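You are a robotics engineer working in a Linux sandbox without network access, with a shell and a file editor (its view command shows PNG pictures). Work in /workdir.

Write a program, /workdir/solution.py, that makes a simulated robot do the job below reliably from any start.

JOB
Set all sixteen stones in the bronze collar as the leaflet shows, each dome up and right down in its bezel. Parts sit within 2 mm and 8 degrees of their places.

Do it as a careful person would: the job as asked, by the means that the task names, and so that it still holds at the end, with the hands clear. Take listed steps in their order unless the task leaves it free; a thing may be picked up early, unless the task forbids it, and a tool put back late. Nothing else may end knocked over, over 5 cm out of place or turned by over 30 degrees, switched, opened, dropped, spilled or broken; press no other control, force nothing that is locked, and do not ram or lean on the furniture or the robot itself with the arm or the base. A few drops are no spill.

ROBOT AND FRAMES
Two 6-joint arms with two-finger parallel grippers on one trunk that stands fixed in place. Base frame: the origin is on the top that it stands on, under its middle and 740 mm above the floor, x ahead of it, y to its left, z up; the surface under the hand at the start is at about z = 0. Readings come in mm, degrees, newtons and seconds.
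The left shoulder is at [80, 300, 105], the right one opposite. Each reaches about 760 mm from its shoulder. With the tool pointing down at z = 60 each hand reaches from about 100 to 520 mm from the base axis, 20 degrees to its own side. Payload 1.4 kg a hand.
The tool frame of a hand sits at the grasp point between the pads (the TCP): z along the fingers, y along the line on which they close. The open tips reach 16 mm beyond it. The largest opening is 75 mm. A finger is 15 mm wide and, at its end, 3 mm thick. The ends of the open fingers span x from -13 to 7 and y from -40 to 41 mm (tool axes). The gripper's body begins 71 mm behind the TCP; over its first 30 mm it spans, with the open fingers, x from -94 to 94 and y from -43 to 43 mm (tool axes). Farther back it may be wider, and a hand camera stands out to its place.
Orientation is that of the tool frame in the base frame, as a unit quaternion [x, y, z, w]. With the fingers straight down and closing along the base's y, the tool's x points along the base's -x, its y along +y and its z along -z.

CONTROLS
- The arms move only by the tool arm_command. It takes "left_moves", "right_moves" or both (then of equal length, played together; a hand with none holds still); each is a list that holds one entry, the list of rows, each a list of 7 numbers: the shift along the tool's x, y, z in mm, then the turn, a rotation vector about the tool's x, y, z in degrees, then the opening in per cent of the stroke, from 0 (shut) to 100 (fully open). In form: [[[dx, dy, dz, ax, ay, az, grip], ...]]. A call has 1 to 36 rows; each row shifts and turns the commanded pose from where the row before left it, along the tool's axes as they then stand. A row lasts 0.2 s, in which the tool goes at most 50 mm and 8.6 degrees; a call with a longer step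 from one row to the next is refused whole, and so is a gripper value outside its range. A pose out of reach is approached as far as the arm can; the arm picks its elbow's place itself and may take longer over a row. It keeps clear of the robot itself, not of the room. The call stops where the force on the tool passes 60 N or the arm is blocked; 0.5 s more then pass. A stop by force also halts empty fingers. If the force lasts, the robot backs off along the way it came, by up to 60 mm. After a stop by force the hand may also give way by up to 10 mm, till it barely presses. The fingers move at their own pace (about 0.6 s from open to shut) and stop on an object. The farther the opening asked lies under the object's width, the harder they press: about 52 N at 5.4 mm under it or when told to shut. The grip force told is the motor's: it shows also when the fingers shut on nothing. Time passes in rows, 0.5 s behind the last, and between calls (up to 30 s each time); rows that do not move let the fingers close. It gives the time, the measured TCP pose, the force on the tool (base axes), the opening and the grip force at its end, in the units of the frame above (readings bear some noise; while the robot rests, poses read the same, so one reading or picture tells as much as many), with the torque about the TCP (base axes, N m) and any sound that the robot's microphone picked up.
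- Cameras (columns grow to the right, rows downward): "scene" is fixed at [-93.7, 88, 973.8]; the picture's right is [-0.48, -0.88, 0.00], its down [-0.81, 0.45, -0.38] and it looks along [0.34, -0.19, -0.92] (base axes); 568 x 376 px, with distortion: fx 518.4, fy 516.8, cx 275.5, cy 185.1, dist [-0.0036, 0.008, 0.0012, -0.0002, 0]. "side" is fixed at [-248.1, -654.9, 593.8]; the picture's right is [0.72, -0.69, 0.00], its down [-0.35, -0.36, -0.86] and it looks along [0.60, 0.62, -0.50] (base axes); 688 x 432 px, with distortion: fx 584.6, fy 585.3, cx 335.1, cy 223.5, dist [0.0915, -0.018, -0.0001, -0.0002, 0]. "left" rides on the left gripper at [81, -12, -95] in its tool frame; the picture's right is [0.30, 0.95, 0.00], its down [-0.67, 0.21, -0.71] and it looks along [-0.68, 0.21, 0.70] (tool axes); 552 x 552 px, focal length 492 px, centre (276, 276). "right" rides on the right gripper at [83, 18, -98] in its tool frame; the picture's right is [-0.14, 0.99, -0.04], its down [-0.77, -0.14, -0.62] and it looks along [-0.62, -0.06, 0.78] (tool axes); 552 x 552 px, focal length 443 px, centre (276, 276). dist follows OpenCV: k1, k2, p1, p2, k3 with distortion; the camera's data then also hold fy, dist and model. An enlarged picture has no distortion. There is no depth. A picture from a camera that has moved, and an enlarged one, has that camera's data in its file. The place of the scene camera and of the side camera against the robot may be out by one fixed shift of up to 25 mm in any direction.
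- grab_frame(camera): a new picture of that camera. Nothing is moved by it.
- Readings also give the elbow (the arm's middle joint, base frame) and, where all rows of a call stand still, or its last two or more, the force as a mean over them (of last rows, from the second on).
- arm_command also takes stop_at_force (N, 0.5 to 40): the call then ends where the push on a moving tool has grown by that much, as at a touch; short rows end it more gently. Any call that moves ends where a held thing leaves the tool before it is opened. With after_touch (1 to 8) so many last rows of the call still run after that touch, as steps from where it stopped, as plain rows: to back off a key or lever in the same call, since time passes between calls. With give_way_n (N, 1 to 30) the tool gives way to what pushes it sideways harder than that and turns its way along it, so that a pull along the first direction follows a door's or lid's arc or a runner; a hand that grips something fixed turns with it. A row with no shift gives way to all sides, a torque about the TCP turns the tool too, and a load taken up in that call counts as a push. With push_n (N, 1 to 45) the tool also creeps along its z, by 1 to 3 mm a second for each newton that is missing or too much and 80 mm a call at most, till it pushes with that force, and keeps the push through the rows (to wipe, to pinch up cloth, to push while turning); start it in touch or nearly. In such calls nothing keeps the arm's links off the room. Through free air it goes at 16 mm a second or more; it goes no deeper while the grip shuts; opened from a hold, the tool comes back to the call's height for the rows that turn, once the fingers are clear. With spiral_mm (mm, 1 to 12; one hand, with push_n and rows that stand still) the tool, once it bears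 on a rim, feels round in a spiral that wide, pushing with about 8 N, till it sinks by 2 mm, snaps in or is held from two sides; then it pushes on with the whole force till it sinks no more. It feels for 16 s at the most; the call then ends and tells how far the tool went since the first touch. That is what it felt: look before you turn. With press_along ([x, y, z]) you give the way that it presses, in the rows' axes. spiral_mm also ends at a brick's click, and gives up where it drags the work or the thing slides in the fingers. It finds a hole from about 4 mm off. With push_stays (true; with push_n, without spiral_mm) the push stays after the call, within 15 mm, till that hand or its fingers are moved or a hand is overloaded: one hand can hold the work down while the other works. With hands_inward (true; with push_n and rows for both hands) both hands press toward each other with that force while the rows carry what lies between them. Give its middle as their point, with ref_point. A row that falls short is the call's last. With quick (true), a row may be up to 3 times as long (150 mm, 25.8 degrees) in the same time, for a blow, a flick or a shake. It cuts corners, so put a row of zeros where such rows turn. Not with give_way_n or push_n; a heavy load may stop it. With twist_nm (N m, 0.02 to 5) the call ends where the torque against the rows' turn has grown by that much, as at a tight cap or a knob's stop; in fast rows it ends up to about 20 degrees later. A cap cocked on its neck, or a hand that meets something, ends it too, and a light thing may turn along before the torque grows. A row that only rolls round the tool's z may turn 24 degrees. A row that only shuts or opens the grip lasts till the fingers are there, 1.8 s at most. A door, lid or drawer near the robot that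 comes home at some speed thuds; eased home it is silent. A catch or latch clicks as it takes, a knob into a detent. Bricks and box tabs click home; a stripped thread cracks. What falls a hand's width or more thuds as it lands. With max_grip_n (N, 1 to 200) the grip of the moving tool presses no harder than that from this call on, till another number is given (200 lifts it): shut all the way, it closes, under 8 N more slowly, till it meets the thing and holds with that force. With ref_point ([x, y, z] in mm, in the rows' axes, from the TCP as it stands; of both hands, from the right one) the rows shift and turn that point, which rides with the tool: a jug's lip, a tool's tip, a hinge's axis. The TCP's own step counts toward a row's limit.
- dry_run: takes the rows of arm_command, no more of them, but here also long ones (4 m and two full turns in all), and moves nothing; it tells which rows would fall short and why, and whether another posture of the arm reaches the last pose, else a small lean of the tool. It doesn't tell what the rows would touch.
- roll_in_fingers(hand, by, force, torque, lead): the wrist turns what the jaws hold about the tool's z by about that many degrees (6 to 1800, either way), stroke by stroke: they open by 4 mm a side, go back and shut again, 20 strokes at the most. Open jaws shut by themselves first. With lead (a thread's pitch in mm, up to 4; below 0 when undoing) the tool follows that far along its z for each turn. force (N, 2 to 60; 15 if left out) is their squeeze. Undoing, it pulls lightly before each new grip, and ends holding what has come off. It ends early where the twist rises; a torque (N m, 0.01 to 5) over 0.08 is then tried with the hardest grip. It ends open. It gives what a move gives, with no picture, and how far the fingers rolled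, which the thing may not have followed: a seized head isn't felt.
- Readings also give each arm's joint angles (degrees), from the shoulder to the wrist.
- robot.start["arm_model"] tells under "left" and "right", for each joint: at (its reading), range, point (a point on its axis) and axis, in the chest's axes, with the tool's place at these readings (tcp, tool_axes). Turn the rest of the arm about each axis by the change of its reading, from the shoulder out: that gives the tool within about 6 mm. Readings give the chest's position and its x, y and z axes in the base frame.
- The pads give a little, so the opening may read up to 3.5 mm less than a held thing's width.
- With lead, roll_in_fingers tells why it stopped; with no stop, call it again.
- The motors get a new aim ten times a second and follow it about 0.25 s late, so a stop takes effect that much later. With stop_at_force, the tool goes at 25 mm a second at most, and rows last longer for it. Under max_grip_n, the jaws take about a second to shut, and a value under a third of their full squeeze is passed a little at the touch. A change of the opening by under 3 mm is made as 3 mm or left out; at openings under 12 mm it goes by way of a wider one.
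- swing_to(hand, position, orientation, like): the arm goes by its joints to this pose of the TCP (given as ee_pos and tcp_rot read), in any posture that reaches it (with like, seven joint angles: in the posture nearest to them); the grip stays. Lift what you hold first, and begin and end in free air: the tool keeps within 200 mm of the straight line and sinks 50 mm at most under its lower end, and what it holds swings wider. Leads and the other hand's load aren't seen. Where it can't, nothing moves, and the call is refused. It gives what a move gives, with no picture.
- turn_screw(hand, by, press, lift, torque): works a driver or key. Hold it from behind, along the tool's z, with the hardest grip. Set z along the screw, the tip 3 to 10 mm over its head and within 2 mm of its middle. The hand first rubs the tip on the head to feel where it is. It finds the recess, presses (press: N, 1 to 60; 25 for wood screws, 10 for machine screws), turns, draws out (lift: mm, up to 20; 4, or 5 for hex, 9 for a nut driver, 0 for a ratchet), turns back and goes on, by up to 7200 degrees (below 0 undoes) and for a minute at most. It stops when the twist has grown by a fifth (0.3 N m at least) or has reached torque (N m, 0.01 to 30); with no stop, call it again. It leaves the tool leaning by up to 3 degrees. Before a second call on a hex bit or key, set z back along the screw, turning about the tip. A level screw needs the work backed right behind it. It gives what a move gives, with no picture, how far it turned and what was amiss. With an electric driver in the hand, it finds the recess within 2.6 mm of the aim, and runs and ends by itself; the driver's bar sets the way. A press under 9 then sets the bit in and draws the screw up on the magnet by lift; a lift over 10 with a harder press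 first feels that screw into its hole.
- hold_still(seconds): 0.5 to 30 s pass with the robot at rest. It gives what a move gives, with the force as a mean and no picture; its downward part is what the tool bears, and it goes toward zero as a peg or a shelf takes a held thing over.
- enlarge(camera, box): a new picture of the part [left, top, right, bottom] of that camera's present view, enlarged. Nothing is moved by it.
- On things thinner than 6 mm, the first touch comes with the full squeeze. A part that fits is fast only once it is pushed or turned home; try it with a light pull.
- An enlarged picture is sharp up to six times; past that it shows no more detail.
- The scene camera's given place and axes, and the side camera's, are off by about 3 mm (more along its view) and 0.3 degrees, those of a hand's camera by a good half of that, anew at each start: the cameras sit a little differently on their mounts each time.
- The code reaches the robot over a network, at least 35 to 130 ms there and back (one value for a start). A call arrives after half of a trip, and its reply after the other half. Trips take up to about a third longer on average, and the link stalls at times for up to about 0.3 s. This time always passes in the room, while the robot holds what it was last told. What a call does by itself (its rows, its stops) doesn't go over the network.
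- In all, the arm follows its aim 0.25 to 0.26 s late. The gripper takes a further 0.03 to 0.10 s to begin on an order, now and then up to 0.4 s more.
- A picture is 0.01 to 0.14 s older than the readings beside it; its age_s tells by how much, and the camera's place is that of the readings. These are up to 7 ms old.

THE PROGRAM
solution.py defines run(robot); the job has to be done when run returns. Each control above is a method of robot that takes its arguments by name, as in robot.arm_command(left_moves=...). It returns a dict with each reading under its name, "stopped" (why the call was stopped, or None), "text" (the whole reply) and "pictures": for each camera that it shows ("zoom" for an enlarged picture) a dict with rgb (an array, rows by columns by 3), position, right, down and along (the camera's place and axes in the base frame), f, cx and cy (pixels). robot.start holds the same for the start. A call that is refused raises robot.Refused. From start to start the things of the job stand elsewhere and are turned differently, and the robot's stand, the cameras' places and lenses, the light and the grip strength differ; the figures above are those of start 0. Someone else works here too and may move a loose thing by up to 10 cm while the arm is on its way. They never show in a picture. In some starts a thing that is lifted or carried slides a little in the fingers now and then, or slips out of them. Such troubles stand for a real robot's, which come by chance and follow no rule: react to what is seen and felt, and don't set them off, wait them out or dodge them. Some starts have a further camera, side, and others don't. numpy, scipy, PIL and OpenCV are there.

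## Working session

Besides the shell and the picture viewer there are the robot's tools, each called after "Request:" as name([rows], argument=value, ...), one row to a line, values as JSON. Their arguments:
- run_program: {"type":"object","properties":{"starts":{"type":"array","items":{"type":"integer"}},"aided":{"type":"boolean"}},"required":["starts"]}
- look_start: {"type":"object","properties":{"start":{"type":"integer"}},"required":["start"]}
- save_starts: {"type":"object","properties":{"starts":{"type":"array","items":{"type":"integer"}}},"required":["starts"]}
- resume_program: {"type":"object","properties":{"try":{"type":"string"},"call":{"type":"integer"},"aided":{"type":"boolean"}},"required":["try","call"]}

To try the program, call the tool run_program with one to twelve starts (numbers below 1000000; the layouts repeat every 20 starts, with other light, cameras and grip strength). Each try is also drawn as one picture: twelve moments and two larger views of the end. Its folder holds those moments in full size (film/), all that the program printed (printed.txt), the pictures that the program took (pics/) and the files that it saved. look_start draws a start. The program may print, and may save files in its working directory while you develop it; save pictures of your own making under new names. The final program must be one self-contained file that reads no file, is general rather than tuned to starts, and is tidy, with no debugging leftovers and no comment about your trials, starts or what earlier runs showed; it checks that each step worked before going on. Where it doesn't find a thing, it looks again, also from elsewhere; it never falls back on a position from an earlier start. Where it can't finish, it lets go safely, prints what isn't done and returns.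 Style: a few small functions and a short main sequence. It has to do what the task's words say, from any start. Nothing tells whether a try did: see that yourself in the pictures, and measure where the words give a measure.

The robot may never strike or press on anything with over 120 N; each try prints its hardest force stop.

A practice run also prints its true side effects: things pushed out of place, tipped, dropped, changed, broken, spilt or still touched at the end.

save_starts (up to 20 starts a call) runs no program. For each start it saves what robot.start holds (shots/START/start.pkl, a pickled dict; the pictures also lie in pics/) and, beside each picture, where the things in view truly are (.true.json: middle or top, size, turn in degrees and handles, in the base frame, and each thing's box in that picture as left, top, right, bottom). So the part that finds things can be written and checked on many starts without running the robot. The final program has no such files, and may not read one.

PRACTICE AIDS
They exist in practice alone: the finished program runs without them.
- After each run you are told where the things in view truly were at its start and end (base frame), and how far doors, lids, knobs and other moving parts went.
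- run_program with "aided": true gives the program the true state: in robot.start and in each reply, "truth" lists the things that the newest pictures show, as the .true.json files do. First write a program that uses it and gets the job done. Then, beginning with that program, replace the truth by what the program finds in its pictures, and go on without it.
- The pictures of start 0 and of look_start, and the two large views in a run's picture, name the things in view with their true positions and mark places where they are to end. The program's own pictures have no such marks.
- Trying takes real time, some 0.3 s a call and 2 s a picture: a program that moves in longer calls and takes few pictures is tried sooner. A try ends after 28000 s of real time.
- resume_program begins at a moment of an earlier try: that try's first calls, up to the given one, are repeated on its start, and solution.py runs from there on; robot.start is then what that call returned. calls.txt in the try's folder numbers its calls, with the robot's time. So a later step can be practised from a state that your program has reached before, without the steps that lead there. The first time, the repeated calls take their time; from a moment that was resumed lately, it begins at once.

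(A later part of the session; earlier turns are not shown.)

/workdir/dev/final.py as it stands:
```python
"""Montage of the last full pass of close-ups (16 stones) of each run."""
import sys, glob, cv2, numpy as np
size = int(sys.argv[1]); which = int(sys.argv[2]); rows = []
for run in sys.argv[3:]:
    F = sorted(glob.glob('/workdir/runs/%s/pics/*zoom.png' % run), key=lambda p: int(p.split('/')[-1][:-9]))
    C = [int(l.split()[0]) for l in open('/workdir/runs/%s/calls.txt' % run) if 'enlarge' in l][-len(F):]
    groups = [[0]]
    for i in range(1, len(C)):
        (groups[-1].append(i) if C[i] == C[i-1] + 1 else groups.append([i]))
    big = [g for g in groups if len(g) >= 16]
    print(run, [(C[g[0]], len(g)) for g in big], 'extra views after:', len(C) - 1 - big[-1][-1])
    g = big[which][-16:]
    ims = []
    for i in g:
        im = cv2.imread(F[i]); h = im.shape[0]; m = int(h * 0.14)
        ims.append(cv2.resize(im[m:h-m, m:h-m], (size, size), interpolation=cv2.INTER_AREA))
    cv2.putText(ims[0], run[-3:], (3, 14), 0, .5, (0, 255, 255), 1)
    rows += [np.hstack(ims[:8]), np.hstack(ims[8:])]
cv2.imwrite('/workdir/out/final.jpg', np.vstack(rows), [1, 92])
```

View /workdir/out/show.jpg

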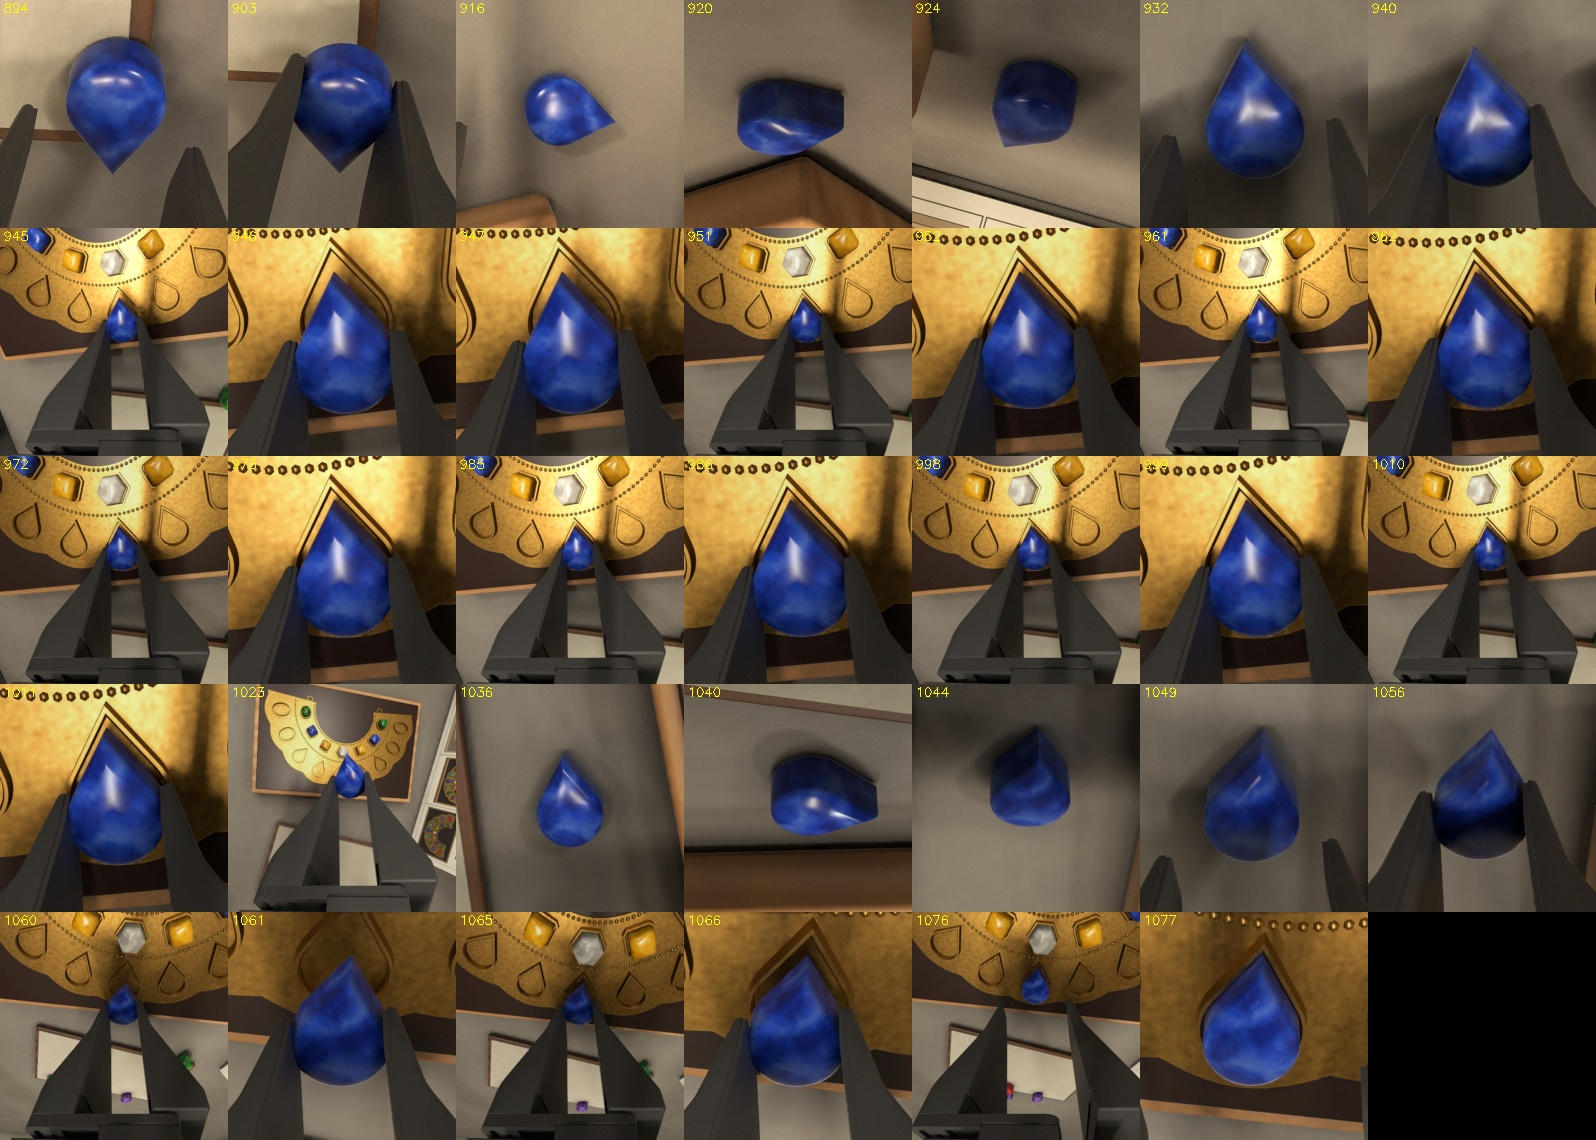

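Request:
run_program(starts=[310,311,312,313,314,315,316,317,318,319])

```text
start 310: the program ran to its end; ended at 1586 s after 1341 calls; force stops 0; side effects: none; picture: runs/035_start310/film.png
truly, at the start (base frame, mm): collar setting block middle [287.0, -47.0, 9.0], turned 7.0 degrees; amethyst oval middle [359.0, 244.0, 8.0], turned 109.0 degrees; carnelian oval middle [457.0, -261.0, 8.0], turned 131.0 degrees; malachite drop middle [202.0, -266.0, -2.0], turned 47.0 degrees; turquoise drop middle [279.0, 262.0, 8.0], turned 1.0 degrees; large lapis drop middle [222.0, 223.0, 8.0], turned -174.0 degrees; turquoise drop middle [354.0, -311.0, 8.0], turned -1.0 degrees; malachite drop middle [351.0, 304.0, 8.0], turned -101.0 degrees; carnelian oval middle [371.0, -211.0, 8.0], turned -146.0 degrees; amethyst oval middle [265.0, -239.0, 8.0], turned 82.0 degrees; malachite cabochon middle [319.0, -318.0, 8.0], turned 161.0 degrees; lapis square middle [435.0, -206.0, 8.0], turned 20.0 degrees; amber square middle [267.0, 317.0, 8.0], turned -78.0 degrees; howlite hexagon middle [424.0, -283.0, 8.0], turned 58.0 degrees; amber square middle [259.0, 176.0, -1.0], turned 148.0 degrees; lapis square middle [328.0, 192.0, 8.0], turned 165.0 degrees
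truly, at the end (base frame, mm): collar setting block middle [287.0, -47.0, 9.0], turned 7.0 degrees; amethyst oval middle [385.0, 6.0, 30.0], turned 92.0 degrees; carnelian oval middle [195.0, -54.0, 30.0], turned 124.0 degrees; malachite drop middle [359.0, -64.0, 30.0], turned 48.0 degrees; turquoise drop middle [329.0, -88.0, 30.0], turned 28.0 degrees; large lapis drop middle [293.0, -99.0, 30.0], turned 7.0 degrees; turquoise drop middle [255.0, -97.0, 30.0], turned -15.0 degrees; malachite drop middle [221.0, -80.0, 30.0], turned -35.0 degrees; carnelian oval middle [379.0, -32.0, 30.0], turned -110.0 degrees; amethyst oval middle [180.0, -18.0, 30.0], turned 103.0 degrees; malachite cabochon middle [217.0, -14.0, 30.0], turned 115.0 degrees; lapis square middle [339.0, -28.0, 30.0], turned 151.0 degrees; amber square middle [258.0, -57.0, 30.0], turned 70.0 degrees; howlite hexagon middle [289.0, -61.0, 30.0], turned 127.0 degrees; amber square middle [318.0, -50.0, 30.0], turned -146.0 degrees; lapis square middle [232.0, -41.0, 30.0], turned 43.0 degrees
malachite drop: the fingers did not get round the stone
All sixteen stones are set.

start 311: the program ran to its end; ended at 1861 s after 1657 calls; force stops 0; side effects: none; picture: runs/035_start311/film.png
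truly, at the start (base frame, mm): collar setting block middle [251.0, -7.0, 16.0], turned -97.0 degrees; amethyst oval middle [322.0, -224.0, 15.0], turned -165.0 degrees; carnelian oval middle [254.0, -175.0, 6.0], turned 171.0 degrees; malachite drop middle [169.0, -266.0, 15.0], turned -143.0 degrees; turquoise drop middle [214.0, -280.0, 15.0], turned 23.0 degrees; large lapis drop middle [340.0, 205.0, 15.0], turned -167.0 degrees; turquoise drop middle [265.0, 327.0, 5.0], turned -18.0 degrees; malachite drop middle [132.0, -208.0, 5.0], turned 55.0 degrees; carnelian oval middle [218.0, 335.0, 5.0], turned 14.0 degrees; amethyst oval middle [403.0, 285.0, 15.0], turned 71.0 degrees; malachite cabochon middle [198.0, -163.0, 6.0], turned -117.0 degrees; lapis square middle [370.0, -183.0, 5.0], turned -12.0 degrees; amber square middle [384.0, 270.0, 15.0], turned 142.0 degrees; howlite hexagon middle [307.0, -314.0, 15.0], turned 142.0 degrees; amber square middle [204.0, 242.0, 15.0], turned 106.0 degrees; lapis square middle [226.0, 215.0, 15.0], turned -28.0 degrees
truly, at the end (base frame, mm): collar setting block middle [251.0, -7.0, 16.0], turned -97.0 degrees; amethyst oval middle [280.0, -117.0, 37.0], turned -12.0 degrees; carnelian oval middle [244.0, -102.0, 37.0], turned -34.0 degrees; malachite drop middle [233.0, 66.0, 37.0], turned -138.0 degrees; turquoise drop middle [200.0, -40.0, 37.0], turned -75.0 degrees; large lapis drop middle [197.0, -1.0, 37.0], turned -96.0 degrees; turquoise drop middle [209.0, 36.0, 37.0], turned -120.0 degrees; malachite drop middle [216.0, -75.0, 37.0], turned -55.0 degrees; carnelian oval middle [266.0, 86.0, 37.0], turned -160.0 degrees; amethyst oval middle [304.0, 93.0, 37.0], turned -1.0 degrees; malachite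 cabochon middle [301.0, 54.0, 37.0], turned 25.0 degrees; lapis square middle [257.0, -63.0, 37.0], turned 47.0 degrees; amber square middle [240.0, -37.0, 37.0], turned 20.0 degrees; howlite hexagon middle [235.0, -6.0, 37.0], turned 143.0 degrees; amber square middle [247.0, 25.0, 37.0], turned 147.0 degrees; lapis square middle [270.0, 45.0, 37.0], turned -151.0 degrees
All sixteen stones are set.

start 312: the program ran to its end; ended at 1796 s after 1491 calls; force stops 0; side effects: none; picture: runs/035_start312/film.png
truly, at the start (base frame, mm): collar setting block middle [292.0, 29.0, 16.0], turned -11.0 degrees; carnelian oval middle [389.0, -333.0, 13.0], turned -106.0 degrees; amethyst oval middle [257.0, -210.0, 13.0], turned -73.0 degrees; malachite drop middle [359.0, -328.0, 13.0], turned -166.0 degrees; turquoise drop middle [410.0, -279.0, 4.0], turned -42.0 degrees; large lapis drop middle [419.0, 231.0, 13.0], turned 56.0 degrees; turquoise drop middle [200.0, -178.0, 13.0], turned -74.0 degrees; malachite drop middle [275.0, 298.0, 13.0], turned 14.0 degrees; amethyst oval middle [258.0, 219.0, 13.0], turned 49.0 degrees; carnelian oval middle [461.0, 173.0, 9.0], turned 88.0 degrees; malachite cabochon middle [208.0, -225.0, 13.0], turned 14.0 degrees; lapis square middle [381.0, 193.0, 13.0], turned -83.0 degrees; amber square middle [247.0, 179.0, 13.0], turned -144.0 degrees; howlite hexagon middle [254.0, -279.0, 13.0], turned 45.0 degrees; amber square middle [208.0, -287.0, 13.0], turned 177.0 degrees; lapis square middle [398.0, 301.0, 4.0], turned -101.0 degrees
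truly, at the end (base frame, mm): collar setting block middle [292.0, 29.0, 16.0], turned -11.0 degrees; carnelian oval middle [190.0, 94.0, 38.0], turned 86.0 degrees; amethyst oval middle [195.0, 52.0, 38.0], turned -73.0 degrees; malachite drop middle [362.0, -12.0, 38.0], turned 32.0 degrees; turquoise drop middle [323.0, -27.0, 38.0], turned 10.0 degrees; large lapis drop middle [282.0, -27.0, 38.0], turned -11.0 degrees; turquoise drop middle [243.0, -12.0, 38.0], turned -32.0 degrees; malachite drop middle [213.0, 16.0, 38.0], turned -53.0 degrees; amethyst oval middle [393.0, 15.0, 38.0], turned 53.0 degrees; carnelian oval middle [411.0, 52.0, 38.0], turned 74.0 degrees; malachite cabochon middle [371.0, 60.0, 38.0], turned 159.0 degrees; lapis square middle [237.0, 53.0, 38.0], turned -155.0 degrees; amber square middle [258.0, 27.0, 38.0], turned 52.0 degrees; howlite hexagon middle [290.0, 13.0, 38.0], turned -11.0 degrees; amber square middle [323.0, 14.0, 38.0], turned -164.0 degrees; lapis square middle [352.0, 31.0, 38.0], turned -47.0 degrees
turquoise drop: the fingers did not get round the stone
All sixteen stones are set.

start 313: the program ran to its end; ended at 1553 s after 1254 calls; force stops 0; side effects: none; picture: runs/035_start313/film.png
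truly, at the start (base frame, mm): collar setting block middle [290.0, 23.0, 11.0], turned 165.0 degrees; amethyst oval middle [462.0, -293.0, 11.0], turned -111.0 degrees; carnelian oval middle [372.0, -200.0, 11.0], turned -114.0 degrees; malachite drop middle [380.0, -311.0, 11.0], turned 168.0 degrees; turquoise drop middle [320.0, -207.0, 11.0], turned 110.0 degrees; large lapis drop middle [350.0, 225.0, 11.0], turned -11.0 degrees; turquoise drop middle [420.0, 343.0, 11.0], turned -82.0 degrees; malachite drop middle [401.0, -283.0, 11.0], turned 174.0 degrees; carnelian oval middle [417.0, 265.0, 11.0], turned 137.0 degrees; amethyst oval middle [306.0, 333.0, 11.0], turned 166.0 degrees; malachite cabochon middle [299.0, 211.0, 11.0], turned -135.0 degrees; lapis square middle [374.0, 286.0, 11.0], turned 151.0 degrees; amber square middle [340.0, -265.0, 11.0], turned 78.0 degrees; howlite hexagon middle [489.0, -223.0, 2.0], turned 77.0 degrees; amber square middle [260.0, -265.0, 11.0], turned -47.0 degrees; lapis square middle [209.0, 291.0, 2.0], turned 7.0 degrees
truly, at the end (base frame, mm): collar setting block middle [290.0, 23.0, 11.0], turned 165.0 degrees; amethyst oval middle [374.0, -39.0, 31.0], turned -99.0 degrees; carnelian oval middle [204.0, 42.0, 31.0], turned 47.0 degrees; malachite drop middle [232.0, 64.0, 31.0], turned -153.0 degrees; turquoise drop middle [267.0, 74.0, 31.0], turned -174.0 degrees; large lapis drop middle [303.0, 72.0, 31.0], turned 166.0 degrees; turquoise drop middle [335.0, 56.0, 31.0], turned 143.0 degrees; malachite drop middle [360.0, 29.0, 31.0], turned 123.0 degrees; carnelian oval middle [373.0, -3.0, 31.0], turned 102.0 degrees; amethyst oval middle [185.0, 12.0, 31.0], turned 68.0 degrees; malachite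 cabochon middle [340.0, -30.0, 31.0], turned 161.0 degrees; lapis square middle [336.0, -2.0, 31.0], turned 21.0 degrees; amber square middle [264.0, 38.0, 31.0], turned 102.0 degrees; howlite hexagon middle [294.0, 37.0, 31.0], turned 105.0 degrees; amber square middle [319.0, 23.0, 31.0], turned -42.0 degrees; lapis square middle [237.0, 25.0, 31.0], turned -141.0 degrees
All sixteen stones are set.

start 314: the program ran to its end; ended at 1690 s after 1327 calls; force stops 0; side effects: none; picture: runs/035_start314/film.png
truly, at the start (base frame, mm): collar setting block middle [277.0, -41.0, 15.0], turned 8.0 degrees; carnelian oval middle [370.0, -343.0, 14.0], turned 154.0 degrees; amethyst oval middle [283.0, -249.0, 14.0], turned 9.0 degrees; malachite drop middle [223.0, -314.0, 14.0], turned -95.0 degrees; turquoise drop middle [229.0, -274.0, 14.0], turned -106.0 degrees; large lapis drop middle [395.0, 218.0, 14.0], turned 158.0 degrees; turquoise drop middle [329.0, 247.0, 14.0], turned 132.0 degrees; malachite drop middle [295.0, -287.0, 14.0], turned -42.0 degrees; amethyst oval middle [360.0, 255.0, 14.0], turned 11.0 degrees; carnelian oval middle [459.0, 192.0, 14.0], turned -10.0 degrees; malachite cabochon middle [397.0, -262.0, 14.0], turned -4.0 degrees; lapis square middle [309.0, -366.0, 14.0], turned -6.0 degrees; amber square middle [251.0, 174.0, 14.0], turned -162.0 degrees; howlite hexagon middle [420.0, -339.0, 14.0], turned -64.0 degrees; amber square middle [442.0, 143.0, 14.0], turned 65.0 degrees; lapis square middle [308.0, 221.0, 14.0], turned -100.0 degrees
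truly, at the end (base frame, mm): collar setting block middle [277.0, -41.0, 15.0], turned 8.0 degrees; carnelian oval middle [175.0, -17.0, 35.0], turned 104.0 degrees; amethyst oval middle [190.0, -49.0, 35.0], turned -55.0 degrees; malachite drop middle [346.0, -57.0, 35.0], turned 51.0 degrees; turquoise drop middle [248.0, -89.0, 35.0], turned -14.0 degrees; large lapis drop middle [284.0, -91.0, 35.0], turned 8.0 degrees; turquoise drop middle [318.0, -79.0, 35.0], turned 29.0 degrees; malachite drop middle [215.0, -74.0, 35.0], turned -35.0 degrees; amethyst oval middle [363.0, -26.0, 35.0], turned 71.0 degrees; carnelian oval middle [369.0, 10.0, 35.0], turned -88.0 degrees; malachite cabochon middle [210.0, -12.0, 35.0], turned 7.0 degrees; lapis square middle [225.0, -36.0, 35.0], turned -46.0 degrees; amber square middle [250.0, -52.0, 35.0], turned 71.0 degrees; howlite hexagon middle [279.0, -55.0, 35.0], turned -52.0 degrees; amber square middle [307.0, -45.0, 35.0], turned -145.0 degrees; lapis square middle [326.0, -23.0, 35.0], turned 62.0 degrees
All sixteen stones are set.

start 315: the program ran to its end; ended at 1410 s after 1241 calls; force stops 0; side effects: none; picture: runs/035_start315/film.png
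truly, at the start (base frame, mm): collar setting block middle [265.0, -23.0, 13.0], turned -3.0 degrees; amethyst oval middle [317.0, -368.0, 1.0], turned -94.0 degrees; carnelian oval middle [265.0, -297.0, 10.0], turned 5.0 degrees; malachite drop middle [327.0, -332.0, 10.0], turned -111.0 degrees; turquoise drop middle [348.0, -221.0, 6.0], turned -8.0 degrees; large lapis drop middle [268.0, 222.0, 10.0], turned 36.0 degrees; turquoise drop middle [434.0, 267.0, 1.0], turned 37.0 degrees; malachite drop middle [339.0, -248.0, 10.0], turned 61.0 degrees; carnelian oval middle [376.0, 174.0, 10.0], turned -94.0 degrees; amethyst oval middle [196.0, 206.0, 1.0], turned -28.0 degrees; malachite cabochon middle [441.0, -239.0, 1.0], turned -75.0 degrees; lapis square middle [248.0, -215.0, 1.0], turned 90.0 degrees; amber square middle [246.0, 162.0, 10.0], turned -34.0 degrees; howlite hexagon middle [226.0, -247.0, 10.0], turned -109.0 degrees; amber square middle [222.0, 280.0, 1.0], turned -33.0 degrees; lapis square middle [359.0, 144.0, 10.0], turned -92.0 degrees
truly, at the end (base frame, mm): collar setting block middle [265.0, -23.0, 13.0], turned -3.0 degrees; amethyst oval middle [157.0, 27.0, 35.0], turned -87.0 degrees; carnelian oval middle [365.0, -23.0, 35.0], turned -120.0 degrees; malachite drop middle [189.0, -46.0, 35.0], turned -46.0 degrees; turquoise drop middle [302.0, -73.0, 35.0], turned 18.0 degrees; large lapis drop middle [262.0, -79.0, 35.0], turned -3.0 degrees; turquoise drop middle [222.0, -70.0, 35.0], turned -24.0 degrees; malachite drop middle [338.0, -54.0, 35.0], turned 39.0 degrees; carnelian oval middle [166.0, -13.0, 35.0], turned 113.0 degrees; amethyst oval middle [378.0, 15.0, 35.0], turned -100.0 degrees; malachite cabochon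 middle [197.0, 25.0, 35.0], turned 3.0 degrees; lapis square middle [323.0, -13.0, 35.0], turned 141.0 degrees; amber square middle [232.0, -29.0, 35.0], turned -30.0 degrees; howlite hexagon middle [264.0, -38.0, 35.0], turned -123.0 degrees; lapis square middle [208.0, -6.0, 35.0], turned -147.0 degrees; malachite cabochon middle [337.0, 17.0, 35.0], turned 108.0 degrees
All sixteen stones are set.

start 316: the program ran to its end; ended at 1768 s after 1483 calls; force stops 0; side effects: none; picture: runs/035_start316/film.png
truly, at the start (base frame, mm): collar setting block middle [266.0, -109.0, 13.0], turned -102.0 degrees; amethyst oval middle [383.0, -381.0, 3.0], turned 29.0 degrees; carnelian oval middle [219.0, -338.0, 11.0], turned 96.0 degrees; malachite drop middle [296.0, -305.0, 11.0], turned -12.0 degrees; turquoise drop middle [178.0, -342.0, 11.0], turned 17.0 degrees; large lapis drop middle [305.0, 221.0, 8.0], turned -6.0 degrees; turquoise drop middle [174.0, 226.0, 3.0], turned 81.0 degrees; malachite drop middle [285.0, -429.0, 3.0], turned 161.0 degrees; carnelian oval middle [150.0, 145.0, 3.0], turned -32.0 degrees; amethyst oval middle [406.0, 205.0, 3.0], turned -99.0 degrees; malachite cabochon middle [379.0, -425.0, 3.0], turned -55.0 degrees; lapis square middle [238.0, -271.0, 3.0], turned 95.0 degrees; amber square middle [277.0, 191.0, 11.0], turned 1.0 degrees; howlite hexagon middle [163.0, -297.0, 11.0], turned -51.0 degrees; amber square middle [266.0, 135.0, 11.0], turned 141.0 degrees; lapis square middle [342.0, 236.0, 4.0], turned -92.0 degrees
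truly, at the end (base frame, mm): collar setting block middle [266.0, -109.0, 13.0], turned -102.0 degrees; amethyst oval middle [325.0, -18.0, 33.0], turned 174.0 degrees; carnelian oval middle [252.0, -198.0, 33.0], turned 141.0 degrees; malachite drop middle [228.0, -170.0, 33.0], turned -60.0 degrees; turquoise drop middle [230.0, -65.0, 33.0], turned -123.0 degrees; large lapis drop middle [215.0, -99.0, 33.0], turned -101.0 degrees; turquoise drop middle [215.0, -136.0, 33.0], turned -81.0 degrees; malachite drop middle [255.0, -38.0, 33.0], turned -144.0 degrees; carnelian oval middle [287.0, -22.0, 33.0], turned 16.0 degrees; amethyst oval middle [284.0, -215.0, 33.0], turned 162.0 degrees; malachite cabochon middle [318.0, -54.0, 33.0], turned -61.0 degrees; lapis square middle [268.0, -163.0, 33.0], turned 42.0 degrees; amber square middle [253.0, -136.0, 33.0], turned -164.0 degrees; howlite hexagon middle [251.0, -106.0, 33.0], turned -42.0 degrees; amber square middle [265.0, -79.0, 33.0], turned -128.0 degrees; lapis square middle [288.0, -60.0, 33.0], turned -155.0 degrees
All sixteen stones are set.

start 317: the program ran to its end; ended at 1843 s after 1430 calls; force stops 0; side effects: none; picture: runs/035_start317/film.png
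truly, at the start (base frame, mm): collar setting block middle [266.0, -5.0, 10.0], turned -176.0 degrees; amethyst oval middle [420.0, -318.0, 7.0], turned 78.0 degrees; carnelian oval middle [185.0, -243.0, 7.0], turned 83.0 degrees; malachite drop middle [417.0, 246.0, 7.0], turned 33.0 degrees; turquoise drop middle [352.0, -233.0, 7.0], turned 57.0 degrees; large lapis drop middle [268.0, 285.0, 7.0], turned -155.0 degrees; turquoise drop middle [256.0, 143.0, -2.0], turned 140.0 degrees; malachite drop middle [218.0, -227.0, 7.0], turned -85.0 degrees; carnelian oval middle [415.0, 152.0, 7.0], turned 20.0 degrees; amethyst oval middle [269.0, -341.0, 7.0], turned 74.0 degrees; malachite cabochon middle [378.0, -380.0, -2.0], turned -2.0 degrees; lapis square middle [356.0, 199.0, 7.0], turned -144.0 degrees; amber square middle [231.0, 274.0, 7.0], turned 174.0 degrees; howlite hexagon middle [388.0, -298.0, 7.0], turned 127.0 degrees; amber square middle [294.0, 208.0, 7.0], turned -55.0 degrees; lapis square middle [160.0, 214.0, -2.0], turned -174.0 degrees
truly, at the end (base frame, mm): collar setting block middle [266.0, -5.0, 10.0], turned -176.0 degrees; amethyst oval middle [158.0, -56.0, 32.0], turned 87.0 degrees; carnelian oval middle [167.0, -17.0, 32.0], turned 66.0 degrees; malachite drop middle [338.0, 27.0, 32.0], turned 142.0 degrees; turquoise drop middle [223.0, 41.0, 32.0], turned -155.0 degrees; large lapis drop middle [262.0, 51.0, 32.0], turned -176.0 degrees; turquoise drop middle [302.0, 46.0, 32.0], turned 162.0 degrees; malachite drop middle [190.0, 17.0, 32.0], turned -134.0 degrees; carnelian oval middle [365.0, -3.0, 32.0], turned 120.0 degrees; amethyst oval middle [379.0, -41.0, 32.0], turned 100.0 degrees; malachite cabochon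 middle [199.0, -54.0, 32.0], turned 84.0 degrees; lapis square middle [324.0, -15.0, 32.0], turned 130.0 degrees; amber square middle [233.0, 0.0, 32.0], turned 121.0 degrees; howlite hexagon middle [265.0, 10.0, 32.0], turned 124.0 degrees; amber square middle [297.0, 5.0, 32.0], turned -23.0 degrees; lapis square middle [210.0, -22.0, 32.0], turned 148.0 degrees
All sixteen stones are set.

start 318: the program ran to its end; ended at 1752 s after 1440 calls; force stops 0; side effects: none; picture: runs/035_start318/film.png
truly, at the start (base frame, mm): collar setting block middle [267.0, -90.0, 16.0], turned -88.0 degrees; amethyst oval middle [255.0, -331.0, 15.0], turned -116.0 degrees; carnelian oval middle [220.0, -318.0, 15.0], turned -88.0 degrees; malachite drop middle [272.0, -378.0, 15.0], turned -25.0 degrees; turquoise drop middle [319.0, -440.0, 7.0], turned -129.0 degrees; large lapis drop middle [279.0, 230.0, 6.0], turned 84.0 degrees; turquoise drop middle [307.0, 132.0, 15.0], turned -11.0 degrees; malachite drop middle [387.0, -378.0, 6.0], turned 142.0 degrees; carnelian oval middle [281.0, 89.0, 15.0], turned 155.0 degrees; amethyst oval middle [203.0, 92.0, 15.0], turned 124.0 degrees; malachite cabochon middle [270.0, -276.0, 6.0], turned -162.0 degrees; lapis square middle [341.0, 123.0, 15.0], turned 36.0 degrees; amber square middle [428.0, 198.0, 6.0], turned 162.0 degrees; howlite hexagon middle [470.0, -398.0, 6.0], turned -98.0 degrees; amber square middle [340.0, -299.0, 15.0], turned -55.0 degrees; lapis square middle [374.0, 195.0, 15.0], turned -57.0 degrees
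truly, at the end (base frame, mm): collar setting block middle [267.0, -90.0, 16.0], turned -88.0 degrees; amethyst oval middle [303.0, 9.0, 36.0], turned 8.0 degrees; carnelian oval middle [274.0, -178.0, 36.0], turned 154.0 degrees; malachite drop middle [241.0, -25.0, 36.0], turned -131.0 degrees; turquoise drop middle [226.0, -127.0, 36.0], turned -67.0 degrees; large lapis drop middle [217.0, -92.0, 36.0], turned -89.0 degrees; turquoise drop middle [223.0, -56.0, 36.0], turned -109.0 degrees; malachite drop middle [245.0, -157.0, 36.0], turned -47.0 degrees; carnelian oval middle [269.0, -2.0, 36.0], turned 28.0 degrees; amethyst oval middle [309.0, -187.0, 36.0], turned 176.0 degrees; malachite cabochon middle [308.0, -151.0, 36.0], turned 97.0 degrees; lapis square middle [280.0, -141.0, 36.0], turned -124.0 degrees; amber square middle [261.0, -119.0, 36.0], turned -151.0 degrees; howlite hexagon middle [253.0, -91.0, 36.0], turned -28.0 degrees; amber square middle [259.0, -62.0, 36.0], turned 65.0 degrees; lapis square middle [278.0, -39.0, 36.0], turned -52.0 degrees
howlite hexagon: there is no free way for the hand
All sixteen stones are set.

start 319: the program ran to its end; ended at 1698 s after 1317 calls; force stops 0; side effects: none; picture: runs/035_start319/film.png
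truly, at the start (base frame, mm): collar setting block middle [291.0, -63.0, 10.0], turned -90.0 degrees; carnelian oval middle [276.0, -382.0, -1.0], turned -14.0 degrees; amethyst oval middle [379.0, -380.0, -1.0], turned -34.0 degrees; malachite drop middle [296.0, -319.0, 8.0], turned 75.0 degrees; turquoise drop middle [216.0, -340.0, 8.0], turned 158.0 degrees; large lapis drop middle [214.0, 240.0, 8.0], turned 34.0 degrees; turquoise drop middle [235.0, 263.0, 8.0], turned -7.0 degrees; malachite drop middle [328.0, 180.0, 8.0], turned 99.0 degrees; amethyst oval middle [380.0, -287.0, 8.0], turned 8.0 degrees; carnelian oval middle [399.0, 135.0, 8.0], turned 8.0 degrees; malachite cabochon middle [434.0, -295.0, 8.0], turned 85.0 degrees; lapis square middle [268.0, 231.0, 8.0], turned 84.0 degrees; amber square middle [364.0, 247.0, 8.0], turned -83.0 degrees; howlite hexagon middle [334.0, -352.0, 8.0], turned -180.0 degrees; amber square middle [335.0, 116.0, -1.0], turned 87.0 degrees; lapis square middle [256.0, 120.0, -1.0], turned -9.0 degrees
truly, at the end (base frame, mm): collar setting block middle [291.0, -63.0, 10.0], turned -90.0 degrees; carnelian oval middle [333.0, -167.0, 31.0], turned -6.0 degrees; amethyst oval middle [296.0, -157.0, 31.0], turned -26.0 degrees; malachite drop middle [265.0, 8.0, 31.0], turned -132.0 degrees; turquoise drop middle [245.0, -24.0, 31.0], turned -111.0 degrees; large lapis drop middle [238.0, -63.0, 31.0], turned -90.0 degrees; turquoise drop middle [245.0, -101.0, 31.0], turned -68.0 degrees; malachite drop middle [266.0, -133.0, 31.0], turned -48.0 degrees; amethyst oval middle [295.0, 32.0, 31.0], turned -152.0 degrees; malachite cabochon middle [333.0, 4.0, 31.0], turned -143.0 degrees; lapis square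 middle [304.0, -117.0, 31.0], turned 144.0 degrees; amber square middle [284.0, -32.0, 31.0], turned -117.0 degrees; howlite hexagon middle [276.0, -63.0, 31.0], turned -90.0 degrees; amber square middle [284.0, -94.0, 31.0], turned 27.0 degrees; lapis square middle [303.0, -8.0, 31.0], turned 36.0 degrees; malachite cabochon middle [333.0, -129.0, 31.0], turned -112.0 degrees
All sixteen stones are set.
```

```bash
cd /workdir && python dev/final.py 160 -1 034_start300 >/dev/null; python dev/final.py 160 -1 035_start310 035_start311 035_start312 035_start313 && cp out/final.jpg out/finalA.jpg && python dev/final.py 160 -1 035_start314 035_start315 035_start316 && cp out/final.jpg out/finalB.jpg && python dev/final.py 160 -1 035_start317 035_start318 035_start319 && cp out/final.jpg out/finalC.jpg
```

```text
035_start310 [(1300, 17), (1323, 17)] extra views after: 0
035_start311 [(1616, 17), (1639, 17)] extra views after: 0
035_start312 [(1433, 17), (1456, 17)] extra views after: 6
035_start313 [(1213, 17), (1236, 17)] extra views after: 0
035_start314 [(1271, 17), (1294, 17)] extra views after: 6
035_start315 [(1200, 17), (1223, 17)] extra views after: 0
035_start316 [(1411, 17), (1433, 17)] extra views after: 12
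035_start317 [(1389, 17), (1412, 17)] extra views after: 0
035_start318 [(1399, 17), (1422, 17)] extra views after: 0
035_start319 [(1276, 17), (1299, 17)] extra views after: 0
```

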